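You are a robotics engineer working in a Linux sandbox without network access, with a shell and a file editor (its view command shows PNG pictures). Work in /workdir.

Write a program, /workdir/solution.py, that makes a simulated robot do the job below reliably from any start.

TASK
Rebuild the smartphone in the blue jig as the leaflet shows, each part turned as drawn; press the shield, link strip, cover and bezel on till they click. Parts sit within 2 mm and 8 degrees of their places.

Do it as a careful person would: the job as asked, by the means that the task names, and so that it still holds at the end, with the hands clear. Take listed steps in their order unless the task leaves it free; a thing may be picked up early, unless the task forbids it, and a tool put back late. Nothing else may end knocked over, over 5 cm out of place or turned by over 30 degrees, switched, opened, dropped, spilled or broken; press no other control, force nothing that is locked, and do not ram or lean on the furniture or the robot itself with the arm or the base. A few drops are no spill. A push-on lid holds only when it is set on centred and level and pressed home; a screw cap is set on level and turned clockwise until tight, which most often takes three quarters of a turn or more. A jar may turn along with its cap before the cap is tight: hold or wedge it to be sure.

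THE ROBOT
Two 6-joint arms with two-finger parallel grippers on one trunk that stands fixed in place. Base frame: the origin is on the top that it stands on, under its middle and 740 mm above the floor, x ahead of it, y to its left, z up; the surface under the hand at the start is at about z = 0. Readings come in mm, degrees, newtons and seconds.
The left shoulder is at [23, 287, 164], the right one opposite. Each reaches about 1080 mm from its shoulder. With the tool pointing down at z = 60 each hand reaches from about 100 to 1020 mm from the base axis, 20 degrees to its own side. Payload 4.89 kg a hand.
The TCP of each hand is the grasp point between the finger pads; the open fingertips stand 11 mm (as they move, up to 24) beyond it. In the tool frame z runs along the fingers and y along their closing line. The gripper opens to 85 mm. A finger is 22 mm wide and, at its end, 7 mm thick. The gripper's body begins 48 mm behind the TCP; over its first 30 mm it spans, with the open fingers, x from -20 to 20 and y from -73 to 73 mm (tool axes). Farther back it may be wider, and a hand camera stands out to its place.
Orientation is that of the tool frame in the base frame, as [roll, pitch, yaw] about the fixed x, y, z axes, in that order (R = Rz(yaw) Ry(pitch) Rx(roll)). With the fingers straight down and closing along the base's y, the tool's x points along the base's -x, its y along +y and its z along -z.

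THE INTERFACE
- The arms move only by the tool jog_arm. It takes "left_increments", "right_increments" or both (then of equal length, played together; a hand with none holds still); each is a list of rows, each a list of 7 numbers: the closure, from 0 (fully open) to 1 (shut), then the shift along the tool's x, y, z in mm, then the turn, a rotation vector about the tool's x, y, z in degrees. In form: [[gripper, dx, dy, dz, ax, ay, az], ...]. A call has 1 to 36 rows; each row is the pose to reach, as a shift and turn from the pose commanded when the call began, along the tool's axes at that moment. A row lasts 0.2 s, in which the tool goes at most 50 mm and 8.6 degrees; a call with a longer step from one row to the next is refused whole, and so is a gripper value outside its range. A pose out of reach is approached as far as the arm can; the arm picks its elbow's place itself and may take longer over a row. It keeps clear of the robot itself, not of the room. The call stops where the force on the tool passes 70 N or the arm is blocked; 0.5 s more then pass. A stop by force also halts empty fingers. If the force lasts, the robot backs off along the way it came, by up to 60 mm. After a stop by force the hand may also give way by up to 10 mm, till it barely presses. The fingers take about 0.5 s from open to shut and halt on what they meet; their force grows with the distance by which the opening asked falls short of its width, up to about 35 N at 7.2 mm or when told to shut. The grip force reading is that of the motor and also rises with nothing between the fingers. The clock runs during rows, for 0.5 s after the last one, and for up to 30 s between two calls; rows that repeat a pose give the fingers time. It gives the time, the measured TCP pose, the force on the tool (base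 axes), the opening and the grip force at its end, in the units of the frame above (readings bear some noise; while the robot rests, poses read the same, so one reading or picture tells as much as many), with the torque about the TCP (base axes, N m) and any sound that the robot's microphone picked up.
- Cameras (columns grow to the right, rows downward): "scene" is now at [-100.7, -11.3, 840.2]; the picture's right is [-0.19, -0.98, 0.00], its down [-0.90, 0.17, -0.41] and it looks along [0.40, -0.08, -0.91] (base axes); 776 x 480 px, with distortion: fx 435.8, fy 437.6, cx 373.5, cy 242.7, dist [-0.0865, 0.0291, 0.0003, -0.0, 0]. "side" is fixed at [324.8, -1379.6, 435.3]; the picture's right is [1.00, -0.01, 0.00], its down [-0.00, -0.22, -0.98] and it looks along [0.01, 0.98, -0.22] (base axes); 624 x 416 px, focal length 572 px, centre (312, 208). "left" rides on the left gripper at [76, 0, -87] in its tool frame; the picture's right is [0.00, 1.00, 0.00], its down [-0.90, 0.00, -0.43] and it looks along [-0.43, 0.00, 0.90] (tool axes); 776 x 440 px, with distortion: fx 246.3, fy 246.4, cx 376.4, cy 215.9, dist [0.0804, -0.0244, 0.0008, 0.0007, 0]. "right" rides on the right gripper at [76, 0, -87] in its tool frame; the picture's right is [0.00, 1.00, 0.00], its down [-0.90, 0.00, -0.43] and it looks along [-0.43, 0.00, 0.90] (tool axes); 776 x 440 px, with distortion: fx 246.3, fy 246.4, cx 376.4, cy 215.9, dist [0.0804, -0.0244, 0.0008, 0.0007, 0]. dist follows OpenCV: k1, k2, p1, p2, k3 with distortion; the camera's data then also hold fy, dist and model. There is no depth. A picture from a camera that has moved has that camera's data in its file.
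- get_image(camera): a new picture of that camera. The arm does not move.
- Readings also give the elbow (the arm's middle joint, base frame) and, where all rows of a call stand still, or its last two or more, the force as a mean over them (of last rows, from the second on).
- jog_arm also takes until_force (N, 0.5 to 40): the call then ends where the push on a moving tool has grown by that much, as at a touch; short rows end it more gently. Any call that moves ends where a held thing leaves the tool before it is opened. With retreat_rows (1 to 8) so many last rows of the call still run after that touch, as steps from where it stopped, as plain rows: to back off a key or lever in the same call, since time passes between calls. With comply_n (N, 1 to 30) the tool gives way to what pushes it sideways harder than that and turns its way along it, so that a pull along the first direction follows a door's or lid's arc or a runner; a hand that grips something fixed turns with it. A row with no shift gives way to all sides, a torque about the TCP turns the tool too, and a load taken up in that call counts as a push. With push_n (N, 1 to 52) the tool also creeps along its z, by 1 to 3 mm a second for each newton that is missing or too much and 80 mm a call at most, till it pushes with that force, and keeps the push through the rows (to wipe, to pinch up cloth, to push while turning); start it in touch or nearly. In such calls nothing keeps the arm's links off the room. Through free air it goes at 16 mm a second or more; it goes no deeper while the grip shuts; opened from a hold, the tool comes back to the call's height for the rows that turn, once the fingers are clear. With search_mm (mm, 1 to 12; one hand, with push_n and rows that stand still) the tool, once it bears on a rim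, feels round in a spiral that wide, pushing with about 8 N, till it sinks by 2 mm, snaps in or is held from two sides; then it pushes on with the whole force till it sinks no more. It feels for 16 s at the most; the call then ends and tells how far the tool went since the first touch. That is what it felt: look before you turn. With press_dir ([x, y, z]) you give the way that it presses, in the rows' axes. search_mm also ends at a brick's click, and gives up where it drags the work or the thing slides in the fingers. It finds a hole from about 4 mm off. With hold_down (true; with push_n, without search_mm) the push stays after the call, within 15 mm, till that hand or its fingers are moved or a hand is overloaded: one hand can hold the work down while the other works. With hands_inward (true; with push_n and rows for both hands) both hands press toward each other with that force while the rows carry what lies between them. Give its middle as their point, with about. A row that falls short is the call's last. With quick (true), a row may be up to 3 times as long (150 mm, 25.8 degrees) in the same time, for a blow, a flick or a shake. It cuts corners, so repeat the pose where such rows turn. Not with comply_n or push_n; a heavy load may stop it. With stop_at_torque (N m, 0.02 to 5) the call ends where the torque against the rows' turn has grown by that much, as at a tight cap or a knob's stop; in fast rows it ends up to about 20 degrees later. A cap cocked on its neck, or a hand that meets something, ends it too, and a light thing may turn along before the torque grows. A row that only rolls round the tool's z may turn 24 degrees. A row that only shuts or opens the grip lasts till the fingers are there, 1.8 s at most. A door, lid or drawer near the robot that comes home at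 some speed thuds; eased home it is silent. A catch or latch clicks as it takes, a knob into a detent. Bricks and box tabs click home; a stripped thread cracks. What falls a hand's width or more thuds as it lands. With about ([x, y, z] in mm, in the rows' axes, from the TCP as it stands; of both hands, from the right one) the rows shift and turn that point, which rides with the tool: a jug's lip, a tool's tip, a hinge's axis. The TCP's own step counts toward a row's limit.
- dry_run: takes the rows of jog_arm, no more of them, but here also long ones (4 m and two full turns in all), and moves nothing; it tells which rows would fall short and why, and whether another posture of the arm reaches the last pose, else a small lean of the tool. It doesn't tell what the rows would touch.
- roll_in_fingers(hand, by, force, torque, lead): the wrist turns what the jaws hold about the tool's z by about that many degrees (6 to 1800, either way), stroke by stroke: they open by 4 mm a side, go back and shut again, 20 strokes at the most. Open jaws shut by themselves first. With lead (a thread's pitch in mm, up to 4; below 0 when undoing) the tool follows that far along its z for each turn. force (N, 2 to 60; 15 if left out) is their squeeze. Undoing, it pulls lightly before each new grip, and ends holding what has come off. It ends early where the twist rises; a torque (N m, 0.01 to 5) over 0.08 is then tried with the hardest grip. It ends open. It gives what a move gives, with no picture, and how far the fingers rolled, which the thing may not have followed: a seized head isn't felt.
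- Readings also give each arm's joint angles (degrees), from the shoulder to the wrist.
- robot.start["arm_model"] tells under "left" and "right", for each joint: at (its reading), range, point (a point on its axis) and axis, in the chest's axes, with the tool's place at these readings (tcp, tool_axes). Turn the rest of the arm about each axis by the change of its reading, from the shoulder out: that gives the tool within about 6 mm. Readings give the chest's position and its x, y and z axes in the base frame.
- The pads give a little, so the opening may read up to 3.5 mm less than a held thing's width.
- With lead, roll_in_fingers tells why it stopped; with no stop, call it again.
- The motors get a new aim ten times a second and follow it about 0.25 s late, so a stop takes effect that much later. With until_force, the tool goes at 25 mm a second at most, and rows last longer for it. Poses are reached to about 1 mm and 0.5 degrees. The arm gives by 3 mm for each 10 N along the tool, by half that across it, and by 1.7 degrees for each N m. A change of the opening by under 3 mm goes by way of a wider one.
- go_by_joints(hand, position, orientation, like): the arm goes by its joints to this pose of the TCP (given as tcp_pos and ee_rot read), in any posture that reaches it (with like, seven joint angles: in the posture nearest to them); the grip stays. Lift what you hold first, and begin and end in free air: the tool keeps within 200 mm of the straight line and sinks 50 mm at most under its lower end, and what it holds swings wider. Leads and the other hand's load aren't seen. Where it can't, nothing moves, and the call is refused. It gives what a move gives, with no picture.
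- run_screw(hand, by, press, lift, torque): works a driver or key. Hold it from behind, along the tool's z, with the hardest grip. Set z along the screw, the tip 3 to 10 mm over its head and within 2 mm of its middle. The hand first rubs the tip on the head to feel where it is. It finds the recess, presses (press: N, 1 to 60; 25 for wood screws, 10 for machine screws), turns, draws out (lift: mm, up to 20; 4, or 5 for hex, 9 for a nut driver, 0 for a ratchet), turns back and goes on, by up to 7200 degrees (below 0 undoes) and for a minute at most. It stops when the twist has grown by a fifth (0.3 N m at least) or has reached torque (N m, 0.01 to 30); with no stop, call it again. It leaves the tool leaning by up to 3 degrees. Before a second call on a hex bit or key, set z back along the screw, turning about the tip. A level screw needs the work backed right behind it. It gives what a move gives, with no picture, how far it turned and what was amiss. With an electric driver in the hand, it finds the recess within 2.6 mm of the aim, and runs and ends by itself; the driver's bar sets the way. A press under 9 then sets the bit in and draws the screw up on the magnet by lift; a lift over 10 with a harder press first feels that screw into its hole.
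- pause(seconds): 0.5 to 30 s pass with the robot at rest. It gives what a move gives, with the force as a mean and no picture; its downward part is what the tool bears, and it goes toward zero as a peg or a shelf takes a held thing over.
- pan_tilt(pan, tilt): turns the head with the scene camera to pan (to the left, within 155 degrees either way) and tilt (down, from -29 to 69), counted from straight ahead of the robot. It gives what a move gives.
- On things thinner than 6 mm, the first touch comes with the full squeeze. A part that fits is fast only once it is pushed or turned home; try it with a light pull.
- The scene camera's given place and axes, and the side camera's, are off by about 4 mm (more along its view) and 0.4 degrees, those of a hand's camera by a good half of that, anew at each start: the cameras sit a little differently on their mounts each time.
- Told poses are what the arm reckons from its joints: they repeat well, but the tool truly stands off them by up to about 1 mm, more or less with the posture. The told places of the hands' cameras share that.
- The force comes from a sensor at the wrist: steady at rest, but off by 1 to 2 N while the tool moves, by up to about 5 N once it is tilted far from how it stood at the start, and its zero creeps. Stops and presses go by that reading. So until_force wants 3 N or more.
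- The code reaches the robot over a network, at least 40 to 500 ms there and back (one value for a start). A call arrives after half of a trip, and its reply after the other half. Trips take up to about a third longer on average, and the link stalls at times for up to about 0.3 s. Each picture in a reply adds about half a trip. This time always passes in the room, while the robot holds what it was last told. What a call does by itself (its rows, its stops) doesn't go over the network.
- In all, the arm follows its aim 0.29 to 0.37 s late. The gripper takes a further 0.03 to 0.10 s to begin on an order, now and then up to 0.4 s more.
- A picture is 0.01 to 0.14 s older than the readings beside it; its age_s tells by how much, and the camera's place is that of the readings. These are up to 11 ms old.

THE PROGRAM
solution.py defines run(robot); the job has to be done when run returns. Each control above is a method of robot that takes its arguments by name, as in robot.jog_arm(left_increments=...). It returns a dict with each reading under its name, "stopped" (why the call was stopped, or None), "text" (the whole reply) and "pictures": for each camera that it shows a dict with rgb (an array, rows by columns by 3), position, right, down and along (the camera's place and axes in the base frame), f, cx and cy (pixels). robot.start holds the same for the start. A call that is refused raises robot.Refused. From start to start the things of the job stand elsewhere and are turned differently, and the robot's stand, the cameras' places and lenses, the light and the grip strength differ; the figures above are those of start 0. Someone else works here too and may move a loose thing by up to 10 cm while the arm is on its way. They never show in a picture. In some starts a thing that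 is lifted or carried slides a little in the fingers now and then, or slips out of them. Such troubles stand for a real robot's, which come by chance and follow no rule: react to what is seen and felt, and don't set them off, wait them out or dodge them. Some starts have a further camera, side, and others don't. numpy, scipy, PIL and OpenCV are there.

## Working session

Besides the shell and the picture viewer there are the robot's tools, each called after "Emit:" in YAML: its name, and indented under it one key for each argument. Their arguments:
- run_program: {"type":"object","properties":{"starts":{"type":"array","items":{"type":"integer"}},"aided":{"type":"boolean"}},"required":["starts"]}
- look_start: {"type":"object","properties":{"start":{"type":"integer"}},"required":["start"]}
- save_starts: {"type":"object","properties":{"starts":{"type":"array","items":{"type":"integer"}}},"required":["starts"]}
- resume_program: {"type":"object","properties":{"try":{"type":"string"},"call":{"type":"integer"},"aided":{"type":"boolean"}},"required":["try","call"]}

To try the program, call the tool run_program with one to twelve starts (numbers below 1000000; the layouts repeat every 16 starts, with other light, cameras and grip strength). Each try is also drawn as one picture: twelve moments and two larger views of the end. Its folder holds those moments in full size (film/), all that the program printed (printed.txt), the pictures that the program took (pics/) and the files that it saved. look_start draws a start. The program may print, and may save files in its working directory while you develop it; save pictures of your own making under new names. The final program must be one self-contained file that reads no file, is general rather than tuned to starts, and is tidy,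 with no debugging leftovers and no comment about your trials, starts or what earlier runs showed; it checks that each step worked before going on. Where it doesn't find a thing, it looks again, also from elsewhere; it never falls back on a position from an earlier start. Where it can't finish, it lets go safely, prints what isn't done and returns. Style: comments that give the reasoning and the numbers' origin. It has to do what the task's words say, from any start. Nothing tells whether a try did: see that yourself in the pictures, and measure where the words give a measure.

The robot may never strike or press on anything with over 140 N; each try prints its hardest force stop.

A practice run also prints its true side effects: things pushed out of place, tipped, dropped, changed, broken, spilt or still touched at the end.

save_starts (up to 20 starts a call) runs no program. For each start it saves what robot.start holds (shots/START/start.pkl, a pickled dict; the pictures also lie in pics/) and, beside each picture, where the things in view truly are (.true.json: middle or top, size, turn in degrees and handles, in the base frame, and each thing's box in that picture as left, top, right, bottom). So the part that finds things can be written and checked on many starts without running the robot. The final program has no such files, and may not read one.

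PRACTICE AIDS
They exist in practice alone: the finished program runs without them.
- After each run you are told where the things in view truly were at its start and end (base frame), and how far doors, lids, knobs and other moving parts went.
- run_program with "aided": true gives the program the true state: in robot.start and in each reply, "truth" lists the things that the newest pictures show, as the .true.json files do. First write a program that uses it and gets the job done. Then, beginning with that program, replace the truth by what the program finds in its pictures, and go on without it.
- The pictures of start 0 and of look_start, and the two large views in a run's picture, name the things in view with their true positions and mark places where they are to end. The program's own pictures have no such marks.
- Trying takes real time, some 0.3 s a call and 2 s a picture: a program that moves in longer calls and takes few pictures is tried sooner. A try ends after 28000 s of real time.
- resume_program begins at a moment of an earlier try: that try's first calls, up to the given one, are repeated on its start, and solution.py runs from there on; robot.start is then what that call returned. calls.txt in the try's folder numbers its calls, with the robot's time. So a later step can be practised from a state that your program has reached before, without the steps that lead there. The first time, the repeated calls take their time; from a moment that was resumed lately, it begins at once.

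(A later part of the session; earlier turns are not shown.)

```bash
cd /workdir && cat src/f_find.py src/f_grip.py src/f_lying.py
```

```text
TINTS = np.float32([[0.58, 1.41, 0.82], [0.58, 0, -1.63], [0.58, -1.41, 0.82]])  # grey, and the two hues doubled


class Plan:
    """The level z round the point `middle` as the views show it, at `step` mm a pixel (rows: base x)."""

    def __init__(self, views, middle, z, size, step):
        self.middle, self.z, self.step = middle, z, step
        self.corner = np.subtract(middle, np.divide(size, 2))
        xy = self.corner + step * np.mgrid[:round(size[0] / step), :round(size[1] / step)].transpose(1, 2, 0)
        points = np.dstack([xy, np.full(xy.shape[:2], z)])
        total, weights = np.zeros(points.shape), np.zeros(xy.shape[:2])
        for view in views:
            rgb, shown = view.colours(points)
            weight = shown * norm(points - view.T[:3, 3], axis=2) ** -3
            total, weights = total + rgb * weight[..., None], weights + weight
        self.known = weights > 0
        self.rgb = (total / np.where(self.known, weights, 1)[..., None]).astype(np.float32)
        self.rgb[~self.known] = np.median(self.rgb[self.known], 0) if self.known.any() else 0

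    def mats(self, limit):
        """The two biggest grey patches short of x = limit, each as its rectangle's pose, width and length.

        The wood, which is most of the plan, tells what colour the mats have in this light."""
        xy = self.corner + self.step * np.indices(self.known.shape).transpose(1, 2, 0)
        colour = np.median(self.rgb, (0, 1)) * MAT / WOOD
        for hue in (0.4, 0.17):  # roughly, then against the mats' own colour
            ratio = np.log((self.rgb + 1) / colour)
            grey = (xy[..., 0] < limit) & (np.ptp(ratio, axis=2) < hue) & (np.abs(ratio).max(2) < 0.5)
            grey = cv2.morphologyEx(grey.astype(np.uint8), cv2.MORPH_OPEN, np.ones((4, 4), np.uint8))
            if grey.any():
                colour = np.median(self.rgb[grey > 0], 0)
        _, labels, stats, _ = cv2.connectedComponentsWithStats(grey)
        for k in 1 + np.argsort(-stats[1:, 4])[:2]:
            middle, (w, h), yaw = cv2.minAreaRect(xy[labels == k].astype(np.float32))
            yield flat(*middle, self.z, yaw + 90 * (w > h)), min(w, h), max(w, h)

    def matches(self, faces, ground, period=360, count=1, detail=14, rim=5, start=0, within=np.inf, apart=1.0):
        """The best places of a model that lies on the colour `ground`, as (likeness, pose).

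        The likeness is a correlation, 1 at best, so brightness and colour cast matter little.
        The model is compared at about `detail` pixels a side, with `rim` pixels of ground round it."""
        corners = np.vstack([face[0][:, :2] for face in faces])
        step = max(self.step, np.sqrt(np.ptp(corners, axis=0).prod()) / detail)
        reach = norm(corners, axis=1).max() / step
        image = cv2.resize(self.rgb, None, fx=self.step / step, fy=self.step / step, interpolation=cv2.INTER_AREA)
        image = cv2.GaussianBlur(image, (0, 0), 0.7) @ TINTS
        image = np.dstack([image, (image ** 2).sum(2)])
        best, turned = np.full(image.shape[:2], -1.0), np.zeros(image.shape[:2])
        for yaw in start + np.linspace(0, period, int(np.radians(period) * reach / 2.5) + 1, endpoint=False):
            shape, mask = stencil(faces, ground, yaw, step, rim)
            sums = cv2.filter2D(image, -1, mask)
            spread = sums[..., 3] - (sums[..., :3] ** 2).sum(2) / mask.sum() + mask.sum() * 15 ** 2  # 15: mere grain
            score = sum(cv2.filter2D(image[..., c], -1, shape[..., c]) for c in range(3)) / np.sqrt(spread)
            turned[score > best], best = yaw, np.maximum(score, best)
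        xy = self.corner + step * np.indices(best.shape).transpose(1, 2, 0) + (step - self.step) / 2
        best[norm(xy - self.middle, axis=2) > within] = -1
        found = []
        for _ in range(count):
            i, j = np.unravel_index(np.argmax(best), best.shape)
            found.append((best[i, j], flat(*xy[i, j], self.z, turned[i, j])))
            cv2.circle(best, (j, i), int(apart * reach) + 2, -1, -1)
        return found


def stencil(faces, ground, yaw, step, rim):
    """A model drawn from above on its shadow, less its mean and of length 1; and its mask."""
    outlines = [apply(flat(yaw=yaw), face[0])[:, 1::-1] / step for face in faces]
    half = np.ceil(np.abs(np.vstack(outlines)).max(0)).astype(int) + rim
    hulls = [cv2.convexHull(np.round(4 * (outline + half) + 1.5).astype(np.int32)) for outline in outlines]
    body = np.zeros(4 * (2 * half[::-1] + 1), np.float32)
    for hull in hulls:
        cv2.fillConvexPoly(body, hull, 1)
    rgb = np.float32(ground) * (1 - 0.6 * cv2.GaussianBlur(body, (0, 0), 12 / step))[..., None]
    for hull, face in zip(hulls, faces):
        cv2.fillConvexPoly(rgb, hull, face[1].tolist())
    mask = cv2.dilate(body, cv2.getStructuringElement(cv2.MORPH_ELLIPSE, (8 * rim + 1, 8 * rim + 1)))
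    rgb, mask = (cv2.resize(a, None, fx=0.25, fy=0.25, interpolation=cv2.INTER_AREA) for a in (rgb, mask))
    shape = cv2.GaussianBlur(rgb, (0, 0), 0.9) @ TINTS
    shape -= (shape * mask[..., None]).sum((0, 1)) / mask.sum()
    return shape * mask[..., None] / np.sqrt((shape ** 2 * mask[..., None]).sum()), mask


class Change:
    """How two views from one place differ on the level z, but for where the body `gone` stood."""

    def __init__(self, before, after, middle, z, size, gone):
        a, b = (Plan([view], middle, z, size, 1) for view in (before, after))
        self.eye, self.corner, self.z, both = before.T[:3, 3], a.corner, z, a.known & b.known
        gain = a.rgb[both].mean(0) / b.rgb[both].mean(0)
        self.amount = norm(cv2.GaussianBlur((a.rgb - gain * b.rgb) * both[..., None], (0, 0), 1.5), axis=2)
        there = self.outline(gone)
        self.unmoved = self.amount[there].max(initial=0) < 30 and both[there].sum() > 0.5 * there.sum()
        self.open = both & ~there
        note(" gone", self.amount[there].max(initial=0))

    def outline(self, corners):
        """The pixels that a convex body covers."""
        seen = self.eye + (corners - self.eye) * (self.z - self.eye[2]) / (corners[:, 2:] - self.eye[2])
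        hull = cv2.convexHull(np.round(8 * (seen[:, :2] - self.corner)[:, ::-1]).astype(np.int32))
        return cv2.fillConvexPoly(np.zeros(self.amount.shape, np.uint8), hull, 1, shift=3) > 0

    def places(self):
        """The middles of the three biggest changes."""
        amount = self.amount * self.open
        level = max(4 * np.median(amount[self.open]), 0.25 * amount.max())
        mask = cv2.morphologyEx((amount > level).astype(np.uint8), cv2.MORPH_CLOSE, np.ones((9, 9), np.uint8))
        _, labels, _, middles = cv2.connectedComponentsWithStats(mask)
        sums = np.bincount(labels.ravel(), amount.ravel() ** 2)
        order = [k for k in np.argsort(-sums) if k > 0][:3]
        note(" changes", amount.max(), [((self.corner + middles[k][::-1]).round().tolist(), round(sums[k])) for k in order])
        return [flat(*(self.corner + middles[k][::-1]), self.z) for k in order
                if sums[k] > 0.1 * sums[order[0]] and amount[labels == k].max() > 40]

    def explained(self, part, G):
        """How well the part at G accounts for the change round G: a correlation, 1 at best."""
        body, around = (self.outline(apply(G, part.box(margin))) & self.open for margin in (0, 6 + part.radius / 2))
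        amount = np.minimum(self.amount, 50)
        return amount[body].sum() / np.sqrt((body.sum() + 10) * ((amount[around] ** 2).sum() + 1))


# Heights from the frame's floor.
TABLE, MAT_TOP, PLATE, POST, RIM = -23, -18, -17, -9.5, 3.5


def slab(T, w, h, z):
    return apply(T, block(0, 0, w, h, z, z, GREY)[0][0])


def jig_bodies(F):
    """The table, the jig's base plate and four corner stops, and the frame."""
    stops = [slab(F @ flat(a * u, b * v), w, h, RIM) for a in (-1, 1) for b in (-1, 1)
             for u, v, w, h in ((33.5, 62.5, 7, 21), (26.5, 69.5, 21, 7))]
    return [slab(F, 3000, 3000, TABLE), slab(F, 96, 160, PLATE)] + stops + [apply(F, face[0]) for face in FRAME]


def headroom(bodies, points, margin):
    """How high each of the points is over the bodies, each widened by `margin`."""
    ground, xy = np.full(points.shape[:-1], -np.inf).ravel(), points.reshape(-1, 3)[:, :2]
    lo, hi = xy.min(0) - margin, xy.max(0) + margin
    for body in bodies:
        if (body[:, :2].max(0) > lo).all() and (body[:, :2].min(0) < hi).all():
            under = inside(body[:, :2], xy) > -margin
            ground[under] = np.maximum(ground[under], body[:, 2].max())
    return points[..., 2] - ground.reshape(points.shape[:-1])


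def finger_points(width, gap):
    """Points on the fingers' ends and backs while they close from `gap` a side to `width`."""
    section = [(y, 0) for y in np.linspace(0.5, gap + 7, 5)] + [(gap + 7 + h / 3, h) for h in (7, 14, 21)]
    return np.array([(x, s * (width / 2 + y), tip(width) - h) for x in np.linspace(-11, 11, 9) for y, h in section
                     for s in (1, -1)])


# Outer corners of the gripper's body, its base, the wrist and the camera, in the tool's frame.
HAND = np.array([(a * x, b * y, z) for x, y, z in ((20, 73, -48), (38, 40, -78), (58, 58, -165))
                 for a in (-1, 0, 1) for b in (-1, 0, 1)] + [(100, y, -72) for y in (-22, 22)])
LEANS = (-35, 60)  # about the closing line, camera down and camera up: all of HAND stays 25 over the fingertips


class Grip:
    """A way to hold a part: its pose in the tool's frame and the opening.
    It is `ready` if the part can go straight from it into the phone."""

    def __init__(self, part, held, width, ready=True):
        self.part, self.held, self.width, self.ready = part, held, width, ready

    def points(self):
        """The outline of the hand with the part, in the tool's frame."""
        return np.vstack([finger_points(self.width, 1.5), apply(self.held, self.part.box()), HAND])

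    def lean(self):
        """The tool's lean at which the part is upright."""
        return np.degrees(np.arctan2(self.held[0, 2], -self.held[2, 2]))


def side_points(part, across, width):
    """Points on the part's blocks that are `width` wide along the direction `across` and thick enough
    to grip, seen along that direction: one for each half square millimetre."""
    along = np.cross(across, (0, 0, 1))
    return np.array([s * along + (0, 0, z) for corners, _ in part.faces
                     if np.ptp(corners[:, 2]) > 1 and np.ptp(corners @ across) > width - 0.8
                     for s in np.arange((corners @ along).min() + 0.5, (corners @ along).max())
                     for z in np.arange(corners[:, 2].min() + 0.25, corners[:, 2].max(), 0.5)])


def bite(points, width):
    """The area of a side, given by its points in the tool's frame, that the pads cover."""
    return 0.5 * np.sum((np.abs(points[:, 0]) < 11) & (points[:, 2] < tip(width) - 0.2))


def ways_to_grip(part, G, bodies):
    """The grips for a part that lies anyhow at G, the best first.

    A grip is the better the more of the part's side the pads cover, also if the things round it
    stand 1.5 nearer than thought; the nearer to upright the part can be set down from it; and the
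    less it differs from the part's usual one."""
    ways, lowest = [], apply(G, part.box())[:, 2].min() - 1
    for turn in range(0, 360, 30 if part is MOTOR else 90):
        S = part.grasp() @ flat(yaw=turn)
        usual = turn % 180 == 0 or part is MOTOR
        width = part.width if usual else np.abs(S[:3, 1]) @ (part.hi - part.lo)
        y = (G @ S)[:3, 1]
        if width > 78 or abs(y[2]) > 0.55:  # too wide to open round, or so steep that the gripper's side would touch
            continue
        side = apply(G, side_points(part, S[:3, 1], width))
        upright = down(*apply(G, (*S[:2, 3] * usual, part.middle[2])), np.degrees(np.arctan2(-y[0], y[1])) + 180)
        upright = upright @ pose(turn=(-np.degrees(np.arcsin(y[2])), 0, 0))
        square = -Grip(part, inv(upright) @ G, width).lean()
        for lean in {0, round(np.clip(square, LEANS[0], 45)), LEANS[0] if abs(square) > 60 else 0}:
            for x in range(-2 * int(part.radius / 2) - 14, int(part.radius) + 15, 2):
                T = upright @ pose((x, 0, 0), (0, lean, 0)) @ pose((0, 0, -tip(width)))
                points = apply(T, np.vstack([finger_points(width, 3), HAND]))
                rooms = [min(headroom(bodies, points, margin).min(), points[:, 2].min() - lowest) for margin in (0, 1.5)]
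                tools = [raised(T, -room) for room in rooms]
                bites = [bite(apply(inv(T), side), width) for T in tools]
                grip = Grip(part, inv(tools[0]) @ G, width)
                grip.ready = abs(grip.lean()) < 15 and (part is not TRAY or turn == 0 and abs(x) <= 2)
                left = abs(grip.lean() - np.clip(grip.lean(), *LEANS))
                merit = (np.sqrt(np.minimum(np.array(bites) / min(len(side) / 2, 25), 1)).mean() + 0.4 * grip.ready
                         - 0.006 * left - 1.0 * (left > 95) - 0.01 * abs(x) - 0.002 * abs(lean) - 0.05 * (turn > 0))
                if bites[0] >= 1:
                    ways.append((merit, grip))
    return [grip for _, grip in best_first(ways)]


def likeness(views, faces, G):
    """How like the views the model is at G, in its own colours: a correlation, 1 at best.
    Sheen and shadows change slowly across a picture, so most of what is slow is taken out first."""
    total = 0
    for view in views:
        patch = Patch(view, faces, inv(view.T) @ G, LENS_BLUR)
        if patch.seen:
            body = (patch.shares[0] < 0.7).reshape(patch.shape).astype(np.uint8)
            near = (cv2.dilate(body, cv2.getStructuringElement(cv2.MORPH_ELLIPSE, (7, 7))).ravel() > 0) & patch.free
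            rim = near & (patch.shares[0] > 0.9)
            if rim.any():
                colours = [np.median(patch.rgb[rim], 0)] + [colour for _, colour in lit(patch.faces, G)]
                a, b = (rgb.reshape(*patch.shape, 3) for rgb in (patch.shares.T @ colours, patch.rgb))
                a, b = ((rgb - 0.85 * cv2.GaussianBlur(rgb, (0, 0), 3)).reshape(-1, 3)[near] @ TINTS for rgb in (a, b))
                a, b = a - a.mean(0), b - b.mean(0)
                total += (a * b).sum() / np.sqrt(((a * a).sum() + 1) * ((b * b).sum() + len(b) * 8 ** 2))  # 8: mere grain
    return total / len(views)


class Search:
    """The search for a part that lies anyhow, in views of which the last is from straight above.
    `bodies` is what it may lie on, F the frame's floor; `change` tells where it has come, if known."""

    def __init__(self, part, views, bodies, F, change):
        self.part, self.views, self.bodies, self.F, self.change = part, views, bodies, F, change
        self.grid = np.stack(np.meshgrid(*np.linspace(part.lo, part.hi, 7).T), -1).reshape(-1, 3)

    def setting(self, G):
        """The views and the bodies that count for a part at G: low down, the phone may hang over it."""
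        if apply(G, self.part.box())[:, 2].max() > self.F[2, 3] - 3:
            return self.views, self.bodies
        phone = apply(self.F, block(0, 0, 60, 132, -2, RIM, GREY)[0][0])
        return ([view.without([phone]) for view in self.views],
                [body for body in self.bodies if body[:, 2].max() < self.F[2, 3] - 1])

    def gap(self, G):
        """How high the part at G would float over what is under it."""
        return headroom(self.setting(G)[1], apply(G, self.grid), -1).min()

    def score(self, G):
        """The likeness at G, less where the part would float or be sunk, and more where it would be
        in balance and where it accounts for the change. A true pose explains 0.8 of that."""
        (views, bodies), points, gap = self.setting(G), apply(G, self.grid), self.gap(G)
        contacts = points[headroom(bodies, points, 1) < max(gap, 0) + 1.2, :2]
        balanced = np.ptp(contacts, axis=0).max() > 1 and inside(contacts, apply(G, [self.part.middle])[:, :2])[0] > -0.5
        score = likeness(views, self.part.faces, G) - 0.03 * max(0, abs(gap + 1) - 2.5) + 0.06 * balanced
        return score + (0.7 * (self.change.explained(self.part, G) - 0.8) if self.change else 0)

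    def attitudes(self):
        """The ways in which the part may lie, 45 degrees apart, each as its pose round its own middle."""
        turns = [(0, 0), (180, 0)] + [(tilt, side) for tilt in (45, 90, 135) for side in range(0, self.part.period, 90)]
        poses = [pose(turn=(tilt, 0, 0)) @ flat(yaw=side) @ pose(-self.part.middle) for tilt, side in turns]
        return [A for A in poses if np.ptp(apply(A, self.part.box())[:, 2]) < 30]  # a long part doesn't stay on end

    def sightings(self, A, plans, within):
        """Where the view from above shows the part in the attitude A, and at which level the other views agree."""
        eye = self.views[-1].T[:3, 3]
        faces = self.part.faces if A[2, 2] > -0.1 else from_below(self.part.faces)
        faces = [(apply(A, corners), colour) for corners, colour in lit(faces, A)]
        period = self.part.period if abs(A[2, 2]) > 0.9 else 360
        found = []
        for plan in plans:
            for alike, H in plan.matches(faces, np.median(plan.rgb, (0, 1)), period, 3, 20, 3, within=within, apart=0.4):
                levels = [shifted(H, (H[:3, 3] - eye) * dz / (H[2, 3] - eye[2])) for dz in np.linspace(-9, 9, 9)]
                found += [(self.score(S @ A), S, A) for S in levels if alike > 0.15 and abs(self.gap(S @ A)) < 6]
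        found = best_first(found)
        return found[:1] + [other for other in found if norm((other[1] - found[0][1])[:2, 3]) > 4][:1]

    def fitted(self, H, A):
        """The poses that a fit reaches from H @ A, with their scores: in that very attitude, and freely tilted."""
        for tilt in (0, 20):
            views = self.setting(H @ A)[0]
            x = fit(views, self.part.faces, lambda x: [inv(view.T) @ H @ pose(x[:3], x[3:]) @ A for view in views],
                    [3, 3, 3, tilt, tilt, 10], **from_afar(self.part))
            H = H @ pose(x[:3], x[3:])
            yield self.score(H @ A), H @ A

    def best(self, G, within):
        """The likeliest pose within so far of G, and its score."""
        size = [2 * (self.part.radius + within) + 12] * 2
        plans = [Plan(self.views[-1:], G[:2, 3], self.F[2, 3] + z, size, 0.7) for z in (-16, 2)]  # table, and phone
        sightings = [self.sightings(A, plans, within) for A in self.attitudes()]
        starts = best_first(sum(sightings, []))[:4]
        starts += [flat_ones[0] for flat_ones in sightings[:2] if flat_ones and flat_ones[0][0] < starts[-1][0]]
        found = best_first(match for _, H, A in starts for match in self.fitted(H, A))
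        if not found:
            raise NotThere("it is not to be seen there")
        score, H = found[0]
        gap = self.gap(H)
        return score, raised(H, -gap * (abs(gap) < 2))  # the heights of the bodies are better known than the fit's
```

```bash
cd /workdir && cat src/g_work.py
```

```text
TRAVEL = 66  # TCP height for travel: the fingertips pass 19 mm over the frame's floor
CHECK_POSES = [down(u, 35, 42, 90) for u in (-90, 90)]  # each shows the whole phone, 72 degrees apart


def spot(plans, part, rivals=()):
    """The part's pose, in the one of the plans that shows it best."""
    def best(p, plan):
        return plan.matches(p.faces, np.median(plan.rgb, (0, 1)), p.period, detail=20, rim=3)[0]
    (likeness, H), plan = max(((best(part, plan), plan) for plan in plans), key=lambda found: found[0][0])
    note(" spot", round(likeness, 2), six(H)[[0, 1, 2, 5]])
    if likeness < 0.5:
        raise NotThere("it is not to be seen there")
    if likeness < 0.8:
        for rival in rivals:
            if rival is not part and 0.5 < rival.radius / part.radius < 2:
                other, R = best(rival, plan)
                if other > likeness and norm(R[:2, 3] - H[:2, 3]) < max(part.radius, rival.radius):
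                    raise NotThere(f"what lies there looks more like the {rival.name}")
    return raised(H, -part.hi[2])


def from_afar(part):
    """Options for a fit that starts some millimetres off."""
    return {"blurs": np.geomspace(max(3, part.radius / 9), LENS_BLUR, 14), "haste": 1.6}


class Hand(Arm):
    """An arm at work on the phone; `frame` is the frame's floor as this arm reckons it."""

    def calibrate(self, F):
        """Feel the height of the frame's floor, then fit the frame and the camera's mount to
        seven views. Half a turn of the wrist tells a shifted camera from a shifted frame, and
        the views from the sides tell a turned camera from a shifted one."""
        self.set_opening(85)
        self.go(F @ down(0, 30, 110, 90), 400)
        likeness, F = Plan([self.look()], F[:2, 3], F[2, 3], (240, 240), 1).matches(JIG, WOOD, detail=60)[0]
        note("jig", likeness, six(F))
        if likeness < 0.4:
            raise NotThere("the jig is not there")
        self.set_opening(0)
        above = F @ down(-5.5, -11.5, 42, 90)
        self.go(raised(above, -8), TRAVEL)
        if not self.touch(20):
            raise Trouble("the frame's floor was not felt")
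        F = at_height(F, self.T[2, 3] - tip(0) - 0.1)
        self.lift(above)
        views = []
        for u, v, heading in ((-90, 35, 90), (0, 35, 90), (90, 35, 90), (65, 0, 0), (0, 0, 0), (-65, 0, 180), (0, 0, 180)):
            self.set_opening(0 if heading == 90 else 85)
            self.go(F @ down(u, v, 42, heading))
            views.append(self.look())
        for faces, blurs in ((PADS, (6, 5, 4, 3, 2, 1.5)), (FRAME, (1.2, 1, 0.8, 0.8))):
            def poses(x):
                return [inv(view.tool @ self.mount @ pose(x[:3], x[3:6])) @ F @ flat(x[6], x[7], 0, x[8]) for view in views]
            x = fit(views, faces, poses, [3, 3, 3, 0.5, 0.5, 0.5, 5, 5, 5], blurs)
            self.mount, F = self.mount @ pose(x[:3], x[3:6]), F @ flat(x[6], x[7], 0, x[8])
        self.frame = F
        for view in views:
            view.T = view.tool @ self.mount
        scatter = max(norm(refine([view], FRAME, F, [2, 2, 0, 0, 0, 2], blurs=(1.5, 1))[:3, 3] - F[:3, 3]) for view in views)
        note("scatter", scatter)
        if scatter > 1:
            raise NotThere("the views of the frame do not agree")
        note("mount", six(self.mount).round(3).tolist(), "frame", six(F).round(3).tolist())

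    def gets_to(self, T, G):
        """Whether the arm reaches T, near a part at G, clear of the leaflet. That stands 85 or more
        behind the jig's middle, and behind the mats, and leans back by 27 degrees."""
        x, _, z = apply(T, np.vstack([HAND, (0, 0, tip(0))])).T
        return (x - 0.45 * z).max() < max(self.frame[0, 3] + 75, G[0, 3] + 45) and self.reaches(T, TRAVEL)

    def view_from_above(self, part, G, heading, sides=()):
        """Views straight down on the part and from so far to its sides, as many as the arm reaches."""
        def reached(poses):
            return [T for T in poses if self.gets_to(T, G)]
        best = []
        for turn in (0, 90, -90, 180):
            top = down(*G[:2, 3], TRAVEL + part.radius / 2, heading + turn) @ pose((part.radius / 2 - 70, 0, 0))
            if len(best) <= len(sides) and reached([top]):
                best = max(best, reached([top @ pose((0, side, 0)) for side in sides]) + [top], key=len)
        views = []
        for T in best:
            with suppress(OutOfReach):  # a view is as good from a little short of its place
                self.go(T, TRAVEL)
            views.append(self.look())
        if len(views) < 1 + bool(sides):
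            raise NotThere("the camera does not get over it")
        return views

    def overlook(self, part, G, back):
        """A view of the whole way from G to the phone, for comparing with later. The camera is 300
        over the table and sees 85 back from its place, and much farther ahead and to the sides."""
        u, v, _ = apply(inv(self.frame), G[:3, 3])
        self.set_opening(85)
        for nearer in (0, 50, 100):
            T = self.frame @ down(u / 2, min(min(v - part.radius, back) + nearer, -80) + 125, 195, 90)
            if self.reaches(T, TRAVEL):
                break
        self.go(T, TRAVEL)
        return self.look()

    def measure(self, part, G, rivals):
        """The pose of a part on its post, from a view straight down and a slanted one from over its grasp."""
        self.set_opening(part.width + 24)
        views = self.view_from_above(part, G, heading_of(G @ part.grasp()))
        plan = Plan(views, G[:2, 3], G[2, 3] + part.hi[2], [2 * part.radius + 40] * 2, 0.7)
        H = part.turned_near(spot([plan], part, rivals), yaw_of(G))
        self.go(at_height(H @ part.grasp(), TRAVEL))
        views.append(self.look())
        H = refine(views, part.faces, H, [3, 3, 3, 0, 0, 5 * (part.period > 1)], **from_afar(part))
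        note(part.name, "at", six(H)[[0, 1, 2, 5]], true(views[1], part))
        if abs(H[2, 3] - G[2, 3]) > 4:
            raise NotThere("it is not on its post")
        return at_height(H, G[2, 3])

    def examine(self, part, G, change, within):
        """The pose of a part that lies anyhow within so far of G, and a score for it. After each
        grip that has failed, the views are taken from another side."""
        self.set_opening(85)
        heading = 180 * (G[0, 3] > self.frame[0, 3] - 10) + 60 * len(self.tried)
        views = self.view_from_above(part, G, heading, (-55, 55))
        note(" truly", true(views[-1], part))
        score, H = Search(part, views, self.bodies, self.frame, change).best(G, within)
        note(part.name, "found at", apply(H, part.middle), round(yaw_of(H)), "tilt", round(np.degrees(np.arccos(np.clip(H[2, 2], -1, 1)))), "score", score)
        if part is STRIP and H[2, 2] < 0:  # its two sides look alike
            H = H @ part.turned_over()
        return score, part.turned_near(H, yaw_of(self.frame))

    def slip(self, grip):
        """How far the held part lies from its place in the grip, along the tool's y and z."""
        return fit([self.look()], grip.part.faces, lambda x: [inv(self.mount) @ pose((0, *x)) @ grip.held], [1, 2], inner=True)

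    def check_grip(self, grip):
        if abs(self.width - grip.width) > 1.3:
            note("   WIDTH", self.width, grip.width)
            raise Trouble("it is not in the fingers")

    def reach_down(self, grip, G, beyond):
        """Bring the open fingers round the part at G and so far beyond, feeling the way; returns by how
        much they fall short."""
        T = G @ inv(grip.held)
        near = raised(T, 7)
        self.set_opening(grip.width + 6)
        self.go(raised(near, 20 * (beyond > 0)), TRAVEL)
        self.play(self.line(self.aim, near, 4) + self.line(near, raised(T, -beyond), 1.4), until_force=4)
        note("   TOUCHED" * bool(self.reply["stopped"]), self.T[2, 3] - T[2, 3], self.force)
        return self.T[2, 3] - T[2, 3]

    def choose_grip(self, part, G):
        """The best grip that the arm can take and that is not like one which has failed."""
        def like(T, S, mm):
            return norm(apply(T - S, (0, 0, tip(0)))) < mm and abs(T[:3, 1] @ S[:3, 1]) > 0.9 and T[:3, 2] @ S[:3, 2] > 0.95
        beyond_reach = []
        for grip in ways_to_grip(part, G, self.bodies):
            T, seat = G @ inv(grip.held), self.frame @ part.seat
            if any(like(T, S, 5) for S in self.tried) or any(like(T, S, 25) and T[:3, 1] @ S[:3, 1] > 0 for S in beyond_reach):
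                continue
            if self.gets_to(T, G) and (not grip.ready or self.gets_to(seat @ inv(grip.held), seat)):
                self.tried.append(T)
                note(" way: tips", apply(inv(grip.held), (0, 0, tip(grip.width))), "w", grip.width, "lean", round(lean_of(T)), "->", round(grip.lean()), grip.ready)
                return grip
            beyond_reach.append(T)
        raise Trouble("the fingers find no room round it")

    def take(self, part, G, on_post):
        """Grip the part at G; returns the grip. Off its post, the fingers go down till they touch."""
        grip = Grip(part, inv(part.grasp()), part.width) if on_post else self.choose_grip(part, G)
        if self.reach_down(grip, G, 0 if on_post else 2) > 2:
            raise Trouble("the fingers met something on their way round it")
        self.open_to(grip.width - 2.5)
        self.check_grip(grip)
        self.source, self.clicked, self.tried = self.aim, False, []
        off = (inv(self.T) @ G - grip.held)[:3, 3]
        note(" grip", self.width, grip.width, self.force, "off", off)
        grip.held = shifted(grip.held, off * (1, 0, 1))  # the pads centre and square it
        grip.seen_at = self.slip(grip)
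        return grip

    def carry(self, grip, G):
        """Bring the part to G, 4 mm over whatever is near, so that a fall would be short."""
        def skimming(T):
            points = apply(T, grip.points())
            room = min(headroom(self.bodies, points, 45).min() - 4, points[:, 2].min() - self.frame[2, 3])
            return raised(T, -room)
        T = G @ inv(grip.held)
        up, across = skimming(self.aim), [skimming(S) for S in self.swing(self.aim, T, 30)]
        self.follow(self.line(self.aim, up) + [up] + across + self.line(across[-1], T) + [T] * 2)
        self.check_grip(grip)
        slid = self.slip(grip) - grip.seen_at
        note(" in hand", grip.seen_at, slid, self.width, true(VIEWS[-1], grip.part), six(self.T @ grip.held)[[0, 1, 2, 5]])
        if 1 < slid[1] < 4 and abs(slid[0]) < 0.5:  # the pads keep it centred, or the fit has gone astray
            note("   SLID")
            grip.held = shifted(grip.held, (0, 0, slid[1]))

    def release(self, grip, wider):
        self.check_grip(grip)
        self.open_to(grip.width + wider)
        self.source = None
        self.play(self.line(self.aim, raised(self.aim, 12)))

    def place(self, grip):
        """Let the part drop into its pocket from as low as the fingers get: no finger fits in beside it."""
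        def lowest():
            T = self.frame @ raised(grip.part.seat, 1.5) @ inv(grip.held)
            fingers = apply(T, finger_points(grip.width, 1.5))
            room = min(headroom(self.bodies, fingers, 0).min(), fingers[:, 2].min() - self.frame[2, 3] - RIM)
            return raised(T, max(0, 0.3 - room))
        self.carry(grip, raised(lowest(), 5) @ grip.held)
        T = lowest()
        self.lift(T)
        self.trim(T, grip.held[:3, 3], 0.55)
        note(" release at", six(inv(self.frame @ grip.part.seat) @ self.T @ grip.held), self.force)
        self.release(grip, 3)

    def set_aside(self, grip):
        """Set the part down on the bare table in front of the jig, as near upright as the hand can lean;
        returns its place. One that was upside down lands just past its edge, and tips over or stands."""
        lean, part = np.clip(grip.lean(), *LEANS), grip.part
        spots = apply(self.frame, [(u, v, TABLE) for v in (-125, -145, -165) for u in (0, -20, 20, -40, 40)])
        room = sum(headroom(self.bodies[1:], spots, margin) > 0 for margin in part.radius + np.arange(0, 31, 10))
        for spot_, turn in product(spots[np.argsort(-room, kind="stable")][:4], (0, 45, -45, 90, -90, 135, -135, 180)):
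            T = down(*spot_, heading_of(self.aim) + turn) @ pose(turn=(0, lean, 0)) @ pose(-apply(grip.held, part.middle))
            T = raised(T, 5 - headroom(self.bodies, apply(T, grip.points()), 3).min())
            # With the fingers pointing back at the arm's base, its forearm would come down to the table.
            inward = T[:2, 2] @ (self.axis - T[:2, 3]) / norm(self.axis - T[:2, 3])
            if inward < 0.3 and apply(T, grip.points())[:, 2].min() < spot_[2] + 8 and self.gets_to(T, T):
                self.carry(grip, T @ grip.held)
                self.touch(6, 4, 1.4)
                note(" aside", spot_, round(heading_of(T)), round(lean), self.force)
                self.release(grip, 8)
                self.rise()
                return flat(*spot_)
        raise Trouble("there is no free place to set it down")

    def inspect(self, part, fitted=None):
        """Where the part lies against its seat. A push may have shifted the frame in the jig: given
        the parts fitted so far, the frame is first measured anew by what they leave uncovered."""
        views = []
        self.set_opening(0)
        for T in CHECK_POSES:
            self.go(self.frame @ T, TRAVEL)
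            views.append(self.look())
        if fitted is not None and COVER not in fitted + [part]:
            covered = [apply(self.frame @ p.seat, p.box(1)) for p in fitted + [part]]
            F = refine([view.without(covered) for view in views], FRAME, self.frame, [0.5, 0.5, 0, 0, 0, 0.5], blurs=(1, 0.8, 0.8))
            note(" frame moved", six(inv(self.frame) @ F)[[0, 1, 5]])
            self.frame = F
        seat = self.frame @ part.seat
        off = inv(seat) @ refine(views, part.faces, seat, [2, 2, 2, 4, 4 * (part is not STRIP), 4], inner=True,
                                 blurs=np.geomspace(3, LENS_BLUR, 12), haste=1.6)
        note(" lies", six(off), "rise", part.errors(off)[:4, 2], true(views[0], part))
        return off

    @contextmanager
    def bearing_on(self, T, point):
        """Bring the shut fingers down near T, and afterwards up again; gives whether `point` on them touches."""
        self.set_opening(0)
        above = self.frame @ at_height(down(*apply(inv(self.frame) @ T, point), heading_of(inv(self.frame) @ T)), 45)
        self.go(above, TRAVEL)
        self.play(self.line(above, raised(T, 8)) + [raised(T, 3.5)] * 3)
        yield self.touch(8)
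        self.lift(above)

    def nudge(self, part, off):
        """Drag a part towards its seat with an edge of the shut fingers.

        Friction alone often fails to pull a part off a rib. So the fingers lean by 20 degrees and
        set their low edge down just outside the part: their end then wedges it inward."""
        reach = np.maximum(part.hi[:2] - (9, 6), 0)
        spots = np.array([(a * reach[0], b * reach[1], 0) for a in (-1, 1) for b in (-1, 1)])
        rises = part.errors(off)[:4, 2]
        uphill = np.array([rises @ (-1, -1, 1, 1), rises @ (-1, 1, -1, 1), 0]) / 2
        ways = (spots - apply(off, spots)) * (1, 1, 0) - 0.5 * uphill
        k, axis = np.unravel_index(np.argmax(np.abs(ways)), ways.shape)
        point, inward = spots[k] + (0, 0, part.shoulder), np.eye(3)[axis] * np.sign(ways[k, axis])
        way = ways[k] * (min(norm(ways[k]), 2) + 1.5) / norm(ways[k])
        if part not in CLICKS:
            point[axis], way = -inward[axis] * (part.hi[axis] + 1.5), way + 2 * inward
        T = self.frame @ pose(turn=20 * np.cross(inward, (0, 0, 1))) @ down(0, 0, 0, 90)
        edge = (11 * inward[1], 7 * inward[0], tip(0))
        T = shifted(T, apply(self.frame @ part.seat @ off, point) - apply(T, edge))
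        with self.bearing_on(T, edge) as touches:
            if touches:  # if not, the part has most likely slid home before the fingers
                end = shifted(self.aim, self.frame[:3, :3] @ way)
                self.play([self.aim] * 4 + self.line(self.aim, end, 0.5) + [end] * 3,
                          push_n=4, press_dir=(-self.aim[2, :3]).tolist())
            note(" NUDGED", point, ways[k], touches)

    def click(self, part):
        """Press the part with the flat of the shut fingers; True once it has clicked."""
        u, v, home, heading = CLICKS[part]
        with self.bearing_on(self.frame @ down(u, v, home + 1 + tip(0), heading), (0, 0, tip(0))) as touches:
            note(" touch", touches, self.clicked)
            for force in (6, 9, 12):
                if touches and not self.clicked:
                    self.play([self.aim] * 6, push_n=force)
                    note(" press", force, self.T[2, 3] - tip(0) - self.frame[2, 3] - home, self.clicked)
        return self.clicked

    def seat(self, part, fitted):
        """See that the part which was let go is home, and help it there; True if it is."""
        for nudges in range(6):
            off = self.inspect(part, fitted if nudges else None)
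            errors = np.abs(part.errors(off))
            if errors[4:, :2].max() < 2 and self.click(part) if part in CLICKS else errors[:4, 2].max() < 1.1:
                return True
            if nudges == 5 or norm(off[:2, 3]) > 4.5:
                return False
            self.nudge(part, off)

    def slide_in(self, grip):
        """Put the SIM tray's nose into the slot, let go, and push the tray home from behind."""
        def nose_at(u, dv=0, dz=0):
            return self.frame @ flat(u - 11, TRAY.seat[1, 3] + dv, TRAY.seat[2, 3] + dz)
        self.carry(grip, nose_at(-35, 0, 3))
        held = grip.held
        for dv, dz in ((0, 0), (0, 0.6), (0, -0.6), (-0.8, 0), (0.8, 0), (0, 1.2), (0, -1.2)):
            before, inside_slot = (nose_at(u, dv, dz) @ inv(held) for u in (-33, -19))
            self.lift(before)
            self.trim(before, held[:3, 3])
            self.play(self.line(self.aim, inside_slot, 0.7) + [inside_slot] * 2, until_force=4)
            self.check_grip(grip)
            nose = apply(inv(self.frame) @ self.T @ held, (11, 0, 0))
            note(" nose", dv, dz, nose, self.force)
            if nose[0] > -23:
                break
            self.play(self.line(self.aim, shifted(self.aim, self.frame[:3, 0] * (-33 - nose[0])), 2))
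        else:
            raise Trouble("it does not go into its slot")
        self.open_to(TRAY.width + 6)
        self.source = None
        behind, home = (self.frame @ down(u, TRAY.seat[1, 3], tip(0) - 2, 0) for u in (-58, -40))
        self.lift(behind)
        self.open_to(0)
        self.play(self.line(behind, home, 0.7), until_force=5)
        note(" pushed", apply(inv(self.frame) @ self.T, (-11, 0, tip(0))), self.force)
        self.play(self.line(self.aim, behind, 4))
        self.rise()
        self.go(self.frame @ down(-30, 95, 40, 90), TRAVEL)
        cap = self.frame @ TRAY.seat @ flat(-9.9, 0, 2.3)
        plan = Plan([self.look()], cap[:2, 3], cap[2, 3], (26, 26), 0.25)
        redness = np.log((plan.rgb[..., 0] + 1) / (plan.rgb[..., 1:].max(2) + 1))
        red = np.argwhere(redness > max(redness.max() - 0.45, 0)) * plan.step + plan.corner - cap[:2, 3]
        note(" cap", len(red) * plan.step ** 2, red.mean(0), redness.max())
        if len(red) * plan.step ** 2 < 5 or (np.abs(red.mean(0) @ cap[:2, :2]) > (1.3, 4)).any():
            raise Trouble("its red cap is not at the frame's wall")

    def rise(self):
        self.lift(down(*self.aim[:2, 3], max(self.aim[2, 3], TRAVEL), heading_of(self.aim)))

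    def let_go(self):
        """Open the hand and rise; a part that it still holds goes back to where it was taken."""
        if self.source is not None:
            self.rise()
            if self.width > 85 * (1 - self.grip) + 1:
                self.go(raised(self.source, 7), TRAVEL)
                self.touch(6.5, 4, 1.4)
        self.source = None
        self.open_to(self.width + 6)
        self.rise()
```

```bash
cd /workdir && cat src/h_job.py; cat lg.sh drops.py ed.py
```

```text
class Job:
    def __init__(self, robot):
        self.robot = robot
        self.left, self.right = Hand(robot, "left"), Hand(robot, "right")
        self.hand, self.fitted, self.mats = None, [], []
        self.sightings = []  # (part, pose) for all that looked like a part in the first survey
        self.places, self.posts = {}, {}  # each part's last known pose, and its pose on its post
        self.before = None  # a hand, and its view of the table before it last moved the present part

    def use(self, hand):
        """One arm works at a time; the other waits folded back, out of its way."""
        if hand is not self.hand:
            if self.hand:
                self.hand.withdraw()
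                self.hand.park()
            self.hand = hand
            hand.withdraw()
        return hand

    def hand_for(self, T):
        """Take into use a hand that reaches T, if one does. It starts from over the jig: from
        elsewhere the way may pass too near the other arm."""
        for hand in (self.hand, self.right if self.hand is self.left else self.left):
            if norm((self.use(hand).aim - hand.frame)[:3, 3]) > 150:
                hand.go(hand.frame @ down(0, 0, 100, 90), TRAVEL)
            if hand.reaches(T, TRAVEL):
                return hand
        raise NotThere("neither hand reaches it")

    def find_jig(self):
        for pan, tilt in ((-10, 62), (15, 55), (-35, 55)):
            self.robot.pan_tilt(pan=pan, tilt=tilt)
            picture = self.robot.get_image(camera="scene")["pictures"]["scene"]
            plan = Plan([View(picture, np.eye(4), told_pose(picture))], (400, 0), 23, (700, 1200), 2)
            likeness, F = plan.matches(JIG, WOOD, detail=28)[0]
            note("scene", likeness, six(F))
            if likeness > 0.5:
                return F
        raise Trouble("the blue jig is not to be seen")

    def prepare(self):
        for hand in (self.left, self.right):
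            hand.settle(hand.T)
            hand.stand(0, HIGH)  # drawn in first: at full stretch the swing would meet the side wall
            hand.park()
        F = self.find_jig()
        for hand in (self.right, self.left):
            self.use(hand).calibrate(F)
        self.take_stock(self.survey([-20]))

    def survey(self, rows):
        """Views of the table on both sides of the jig from above, in rows so far beyond the jig."""
        hand, views = self.use(self.left), []
        x, y = hand.frame[:2, 3]
        hand.set_opening(85)
        for k, dx in enumerate(rows):
            for dy in np.arange(300, -381, -85)[::(-1) ** k]:
                T = down(x + dx, y + dy, 120, -90)
                if hand.reaches(T, 120):
                    hand.go(T, 120)
                    views.append(hand.look())
        return views

    def plan(self, views, z, step):
        F = self.left.frame
        return Plan(views, F[:2, 3] - 30, F[2, 3] + z, (500, 900), step)

    def take_stock(self, views):
        """Find the two mats, and share out the places on them among the parts, the surest matches first."""
        F, found = self.left.frame, []
        for M, w, h in self.plan(views, MAT_TOP, 2).mats(F[0, 3] + 170):
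            note("mat", six(M)[[0, 1, 5]], w, h)
            self.mats.append(slab(M, w, h, 0))
            # The parts lie about square on their mat, which also tells which way up a symmetric one is.
            yaw = yaw_of(F) + wrap(yaw_of(M) - yaw_of(F), 180)
            plan = Plan(views, M[:2, 3], F[2, 3] + POST + 3.5, (320, 320), 1)
            found += [(likeness, part, flat(*G[:2, 3], F[2, 3] + POST, yaw)) for part in PARTS
                      for likeness, G in plan.matches(part.faces, MAT, 20, 10, detail=17, start=yaw - 7)
                      if inside(self.mats[-1][:, :2], G[None, :2, 3]) > 8]
        self.sightings = [match[1:] for match in sorted(found, key=lambda match: -match[0])]
        for part, G in self.sightings:
            if part not in self.places and not any(p.covers(H, G) for p, H in self.places.items()):
                self.places[part] = G
                note("stock", part.name, six(G)[[0, 1, 5]], true_any(part))
        self.posts = dict(self.places)

    def bodies(self, part):
        """All that is known to stand on the table but the part itself. A post is half as wide as its part."""
        F = self.hand.frame
        posts = [slab(G, *(p.hi - p.lo)[:2] / 2 + 1, 0) for p, G in self.posts.items()]
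        others = [body for p, G in self.places.items() if p is not part
                  for body in p.bodies(F @ p.seat if p in self.fitted else G)]
        return jig_bodies(F) + self.mats + posts + others

    def near_guesses(self, part):
        """Where the table has changed since the part was last seen, and where it should be: each as a
        pose, the change, and the least score at which something there passes for the part."""
        last, unmoved = self.places.get(part), False
        if self.before:
            hand, before, gone = self.before
            self.use(hand).set_opening(85)
            hand.go(before.tool, TRAVEL)
            way = np.vstack([gone[:, :2], last[:2, 3], hand.frame[:2, 3]])
            change = Change(before, hand.look(), (way.min(0) + way.max(0)) / 2, hand.frame[2, 3] + POST,
                            np.ptp(way, axis=0) + 240, gone)
            unmoved = change.unmoved
            yield from [] if unmoved else [(G, change, 0.1) for G in change.places()]
        if last is not None:
            yield last, None, 0.1 if unmoved else 0.4

    def far_guesses(self, part):
        """Other places where the first survey showed something like the part, and where new surveys do."""
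        if not self.before:
            emptied = [(p, self.posts[p]) for p in self.fitted + [part] if p in self.posts]
            for G in [G for p, G in self.sightings if p is part and not any(q.covers(H, G) for q, H in emptied)][:3]:
                self.places[part] = self.posts[part] = G
                yield G, None, SURE
        for rows in ([-20], [-110, 40]):
            plan = self.plan(self.survey(rows), POST, 1.2)
            others = [G for p, G in self.places.items() if p is not part and p not in self.fitted]
            found = [G for _, G in plan.matches(part.faces, MAT, part.period, 8)]
            for G in sorted(found, key=lambda G: any(norm(G[:2, 3] - H[:2, 3]) < 8 for H in others))[:3]:
                yield G, None, SURE

    def look_for(self, part, G, change):
        """What a close look near G shows of the part: a score, its pose, whether it is on its post, and
        the hand with its view of the table."""
        note("guess", part.name, six(G)[[0, 1, 5]])
        if G[0, 3] > max([self.left.frame[0, 3] + 80] + [mat[:, 0].max() for mat in self.mats]):
            raise NotThere("that is where the leaflet stands, with pictures of all the parts")
        hand = self.hand_for(at_height(G @ part.grasp(), 40))
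        hand.bodies, posted = self.bodies(part), G is self.posts.get(part)
        view = hand.overlook(part, G, 0 if posted else -190)
        if posted:
            with suppress(NotThere):
                return 1.0, hand.measure(part, G, PARTS), True, hand, view
        return *hand.examine(part, G, change, part.radius / 3 + (12 if change else 24)), False, hand, view

    def locate(self, part):
        """The part's pose, whether that is sure, and whether it is on its post; the hand that reaches it is
        then in use. A doubtful sighting counts only when no nearby place shows a better one."""
        for guesses in (self.near_guesses(part), self.far_guesses(part)):
            found = []
            for G, change, least in guesses:
                with suppress(NotThere):
                    found += [seen for seen in [self.look_for(part, G, change)] if seen[0] >= least]
                if found and found[-1][0] >= SURE:
                    break
            if found:
                score, G, on_post, hand, view = best_first(found)[0]
                self.places[part], self.before = G, (self.use(hand), view, apply(G, part.box(3)))
                if on_post:
                    self.posts[part] = G
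                return G, score >= SURE, on_post
        raise Trouble("it is nowhere to be seen")

    def install(self, part):
        self.before, stuck = None, False
        for hand in (self.left, self.right):
            hand.clicked, hand.tried = False, []
        for _ in range(ATTEMPTS):
            G, sure, on_post = self.locate(part)
            hand = self.hand
            seat = hand.frame @ part.seat
            beside_seat = G[2, 2] > 0.7 and np.abs(part.errors(inv(seat) @ G)[:, :2]).max() < 4
            try:
                if part is TRAY or stuck or not beside_seat:
                    if part is STRIP and stuck:
                        G = G @ part.turned_over()  # the likeliest reason why it did not click
                    grip, stuck = hand.take(part, G, on_post), False
                    if not (grip.ready and sure):
                        self.places[part] = hand.set_aside(grip)
                        continue
                    (hand.slide_in if part is TRAY else hand.place)(grip)
                if part is TRAY or hand.seat(part, self.fitted):
                    self.fitted.append(part)
                    return
                stuck = True
                raise Trouble("it does not sit in its place")
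            except Trouble as trouble:
                print(f"{part.name}: {trouble}")
                note("TROUBLE", str(trouble)[:150])
                hand.let_go()
        raise Trouble("it could not be fitted")


SURE = 0.5
ATTEMPTS = 12


def run(robot):
    job = Job(robot)
    try:
        job.prepare()
        for part in PARTS:
            job.install(part)
        print("The phone is rebuilt.")
    except (Trouble, robot.Refused) as trouble:
        print(f"Stopped: {trouble}. Not fitted:", ", ".join(p.name for p in PARTS if p not in job.fitted))
    if job.hand:
        job.hand.let_go()
        job.hand.withdraw()
#!/bin/bash
# lg.sh run from to : the log between two parts
awk -v a="===== $2" -v b="===== $3" 'index($0,a){p=1} index($0,b)&&b!="===== "{p=0} p' runs/$1/log.txt | grep -v -E " guess |HEARD|release at|frame moved|parts rest" | sed -E 's/ +/ /g; s/\[ /[/g; s/([0-9]\.[0-9])[0-9]/\1/g; s/\.0([],])/\1/g' | cut -c1-${4:-150}
import sys,re,glob
for r in sys.argv[1:]:
  for f in sorted(glob.glob(f'runs/{r}*/log.txt')):
    part=None; st=0; print(f)
    for l in open(f):
        if '=====' in l: part=l.split('=====')[1].split('cpu')[0].strip()
        if 'DROPPED' in l or 'left the tool' in l and 'STOPPED' in l: st=1; d=re.sub(r'\s+',' ',l.split('frame')[-1].strip() if 'DROPPED' in l else 'natural '+l[-30:].strip())
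        if st and 'truly' in l: print('  ',part,d,l.split('truly')[1].strip()); st=0
def sub(f,a,b):
    f='/workdir/src/'+f+'.py'; s=open(f).read(); assert s.count(a)==1,(f,a,s.count(a)); open(f,'w').write(s.replace(a,b))
def between(f,a,b,new):
    f='/workdir/src/'+f+'.py'; s=open(f).read(); assert s.count(a)==1,(f,a,s.count(a)); i=s.index(a); j=s.index(b,i) if b else len(s); open(f,'w').write(s[:i]+new+s[j:])
```

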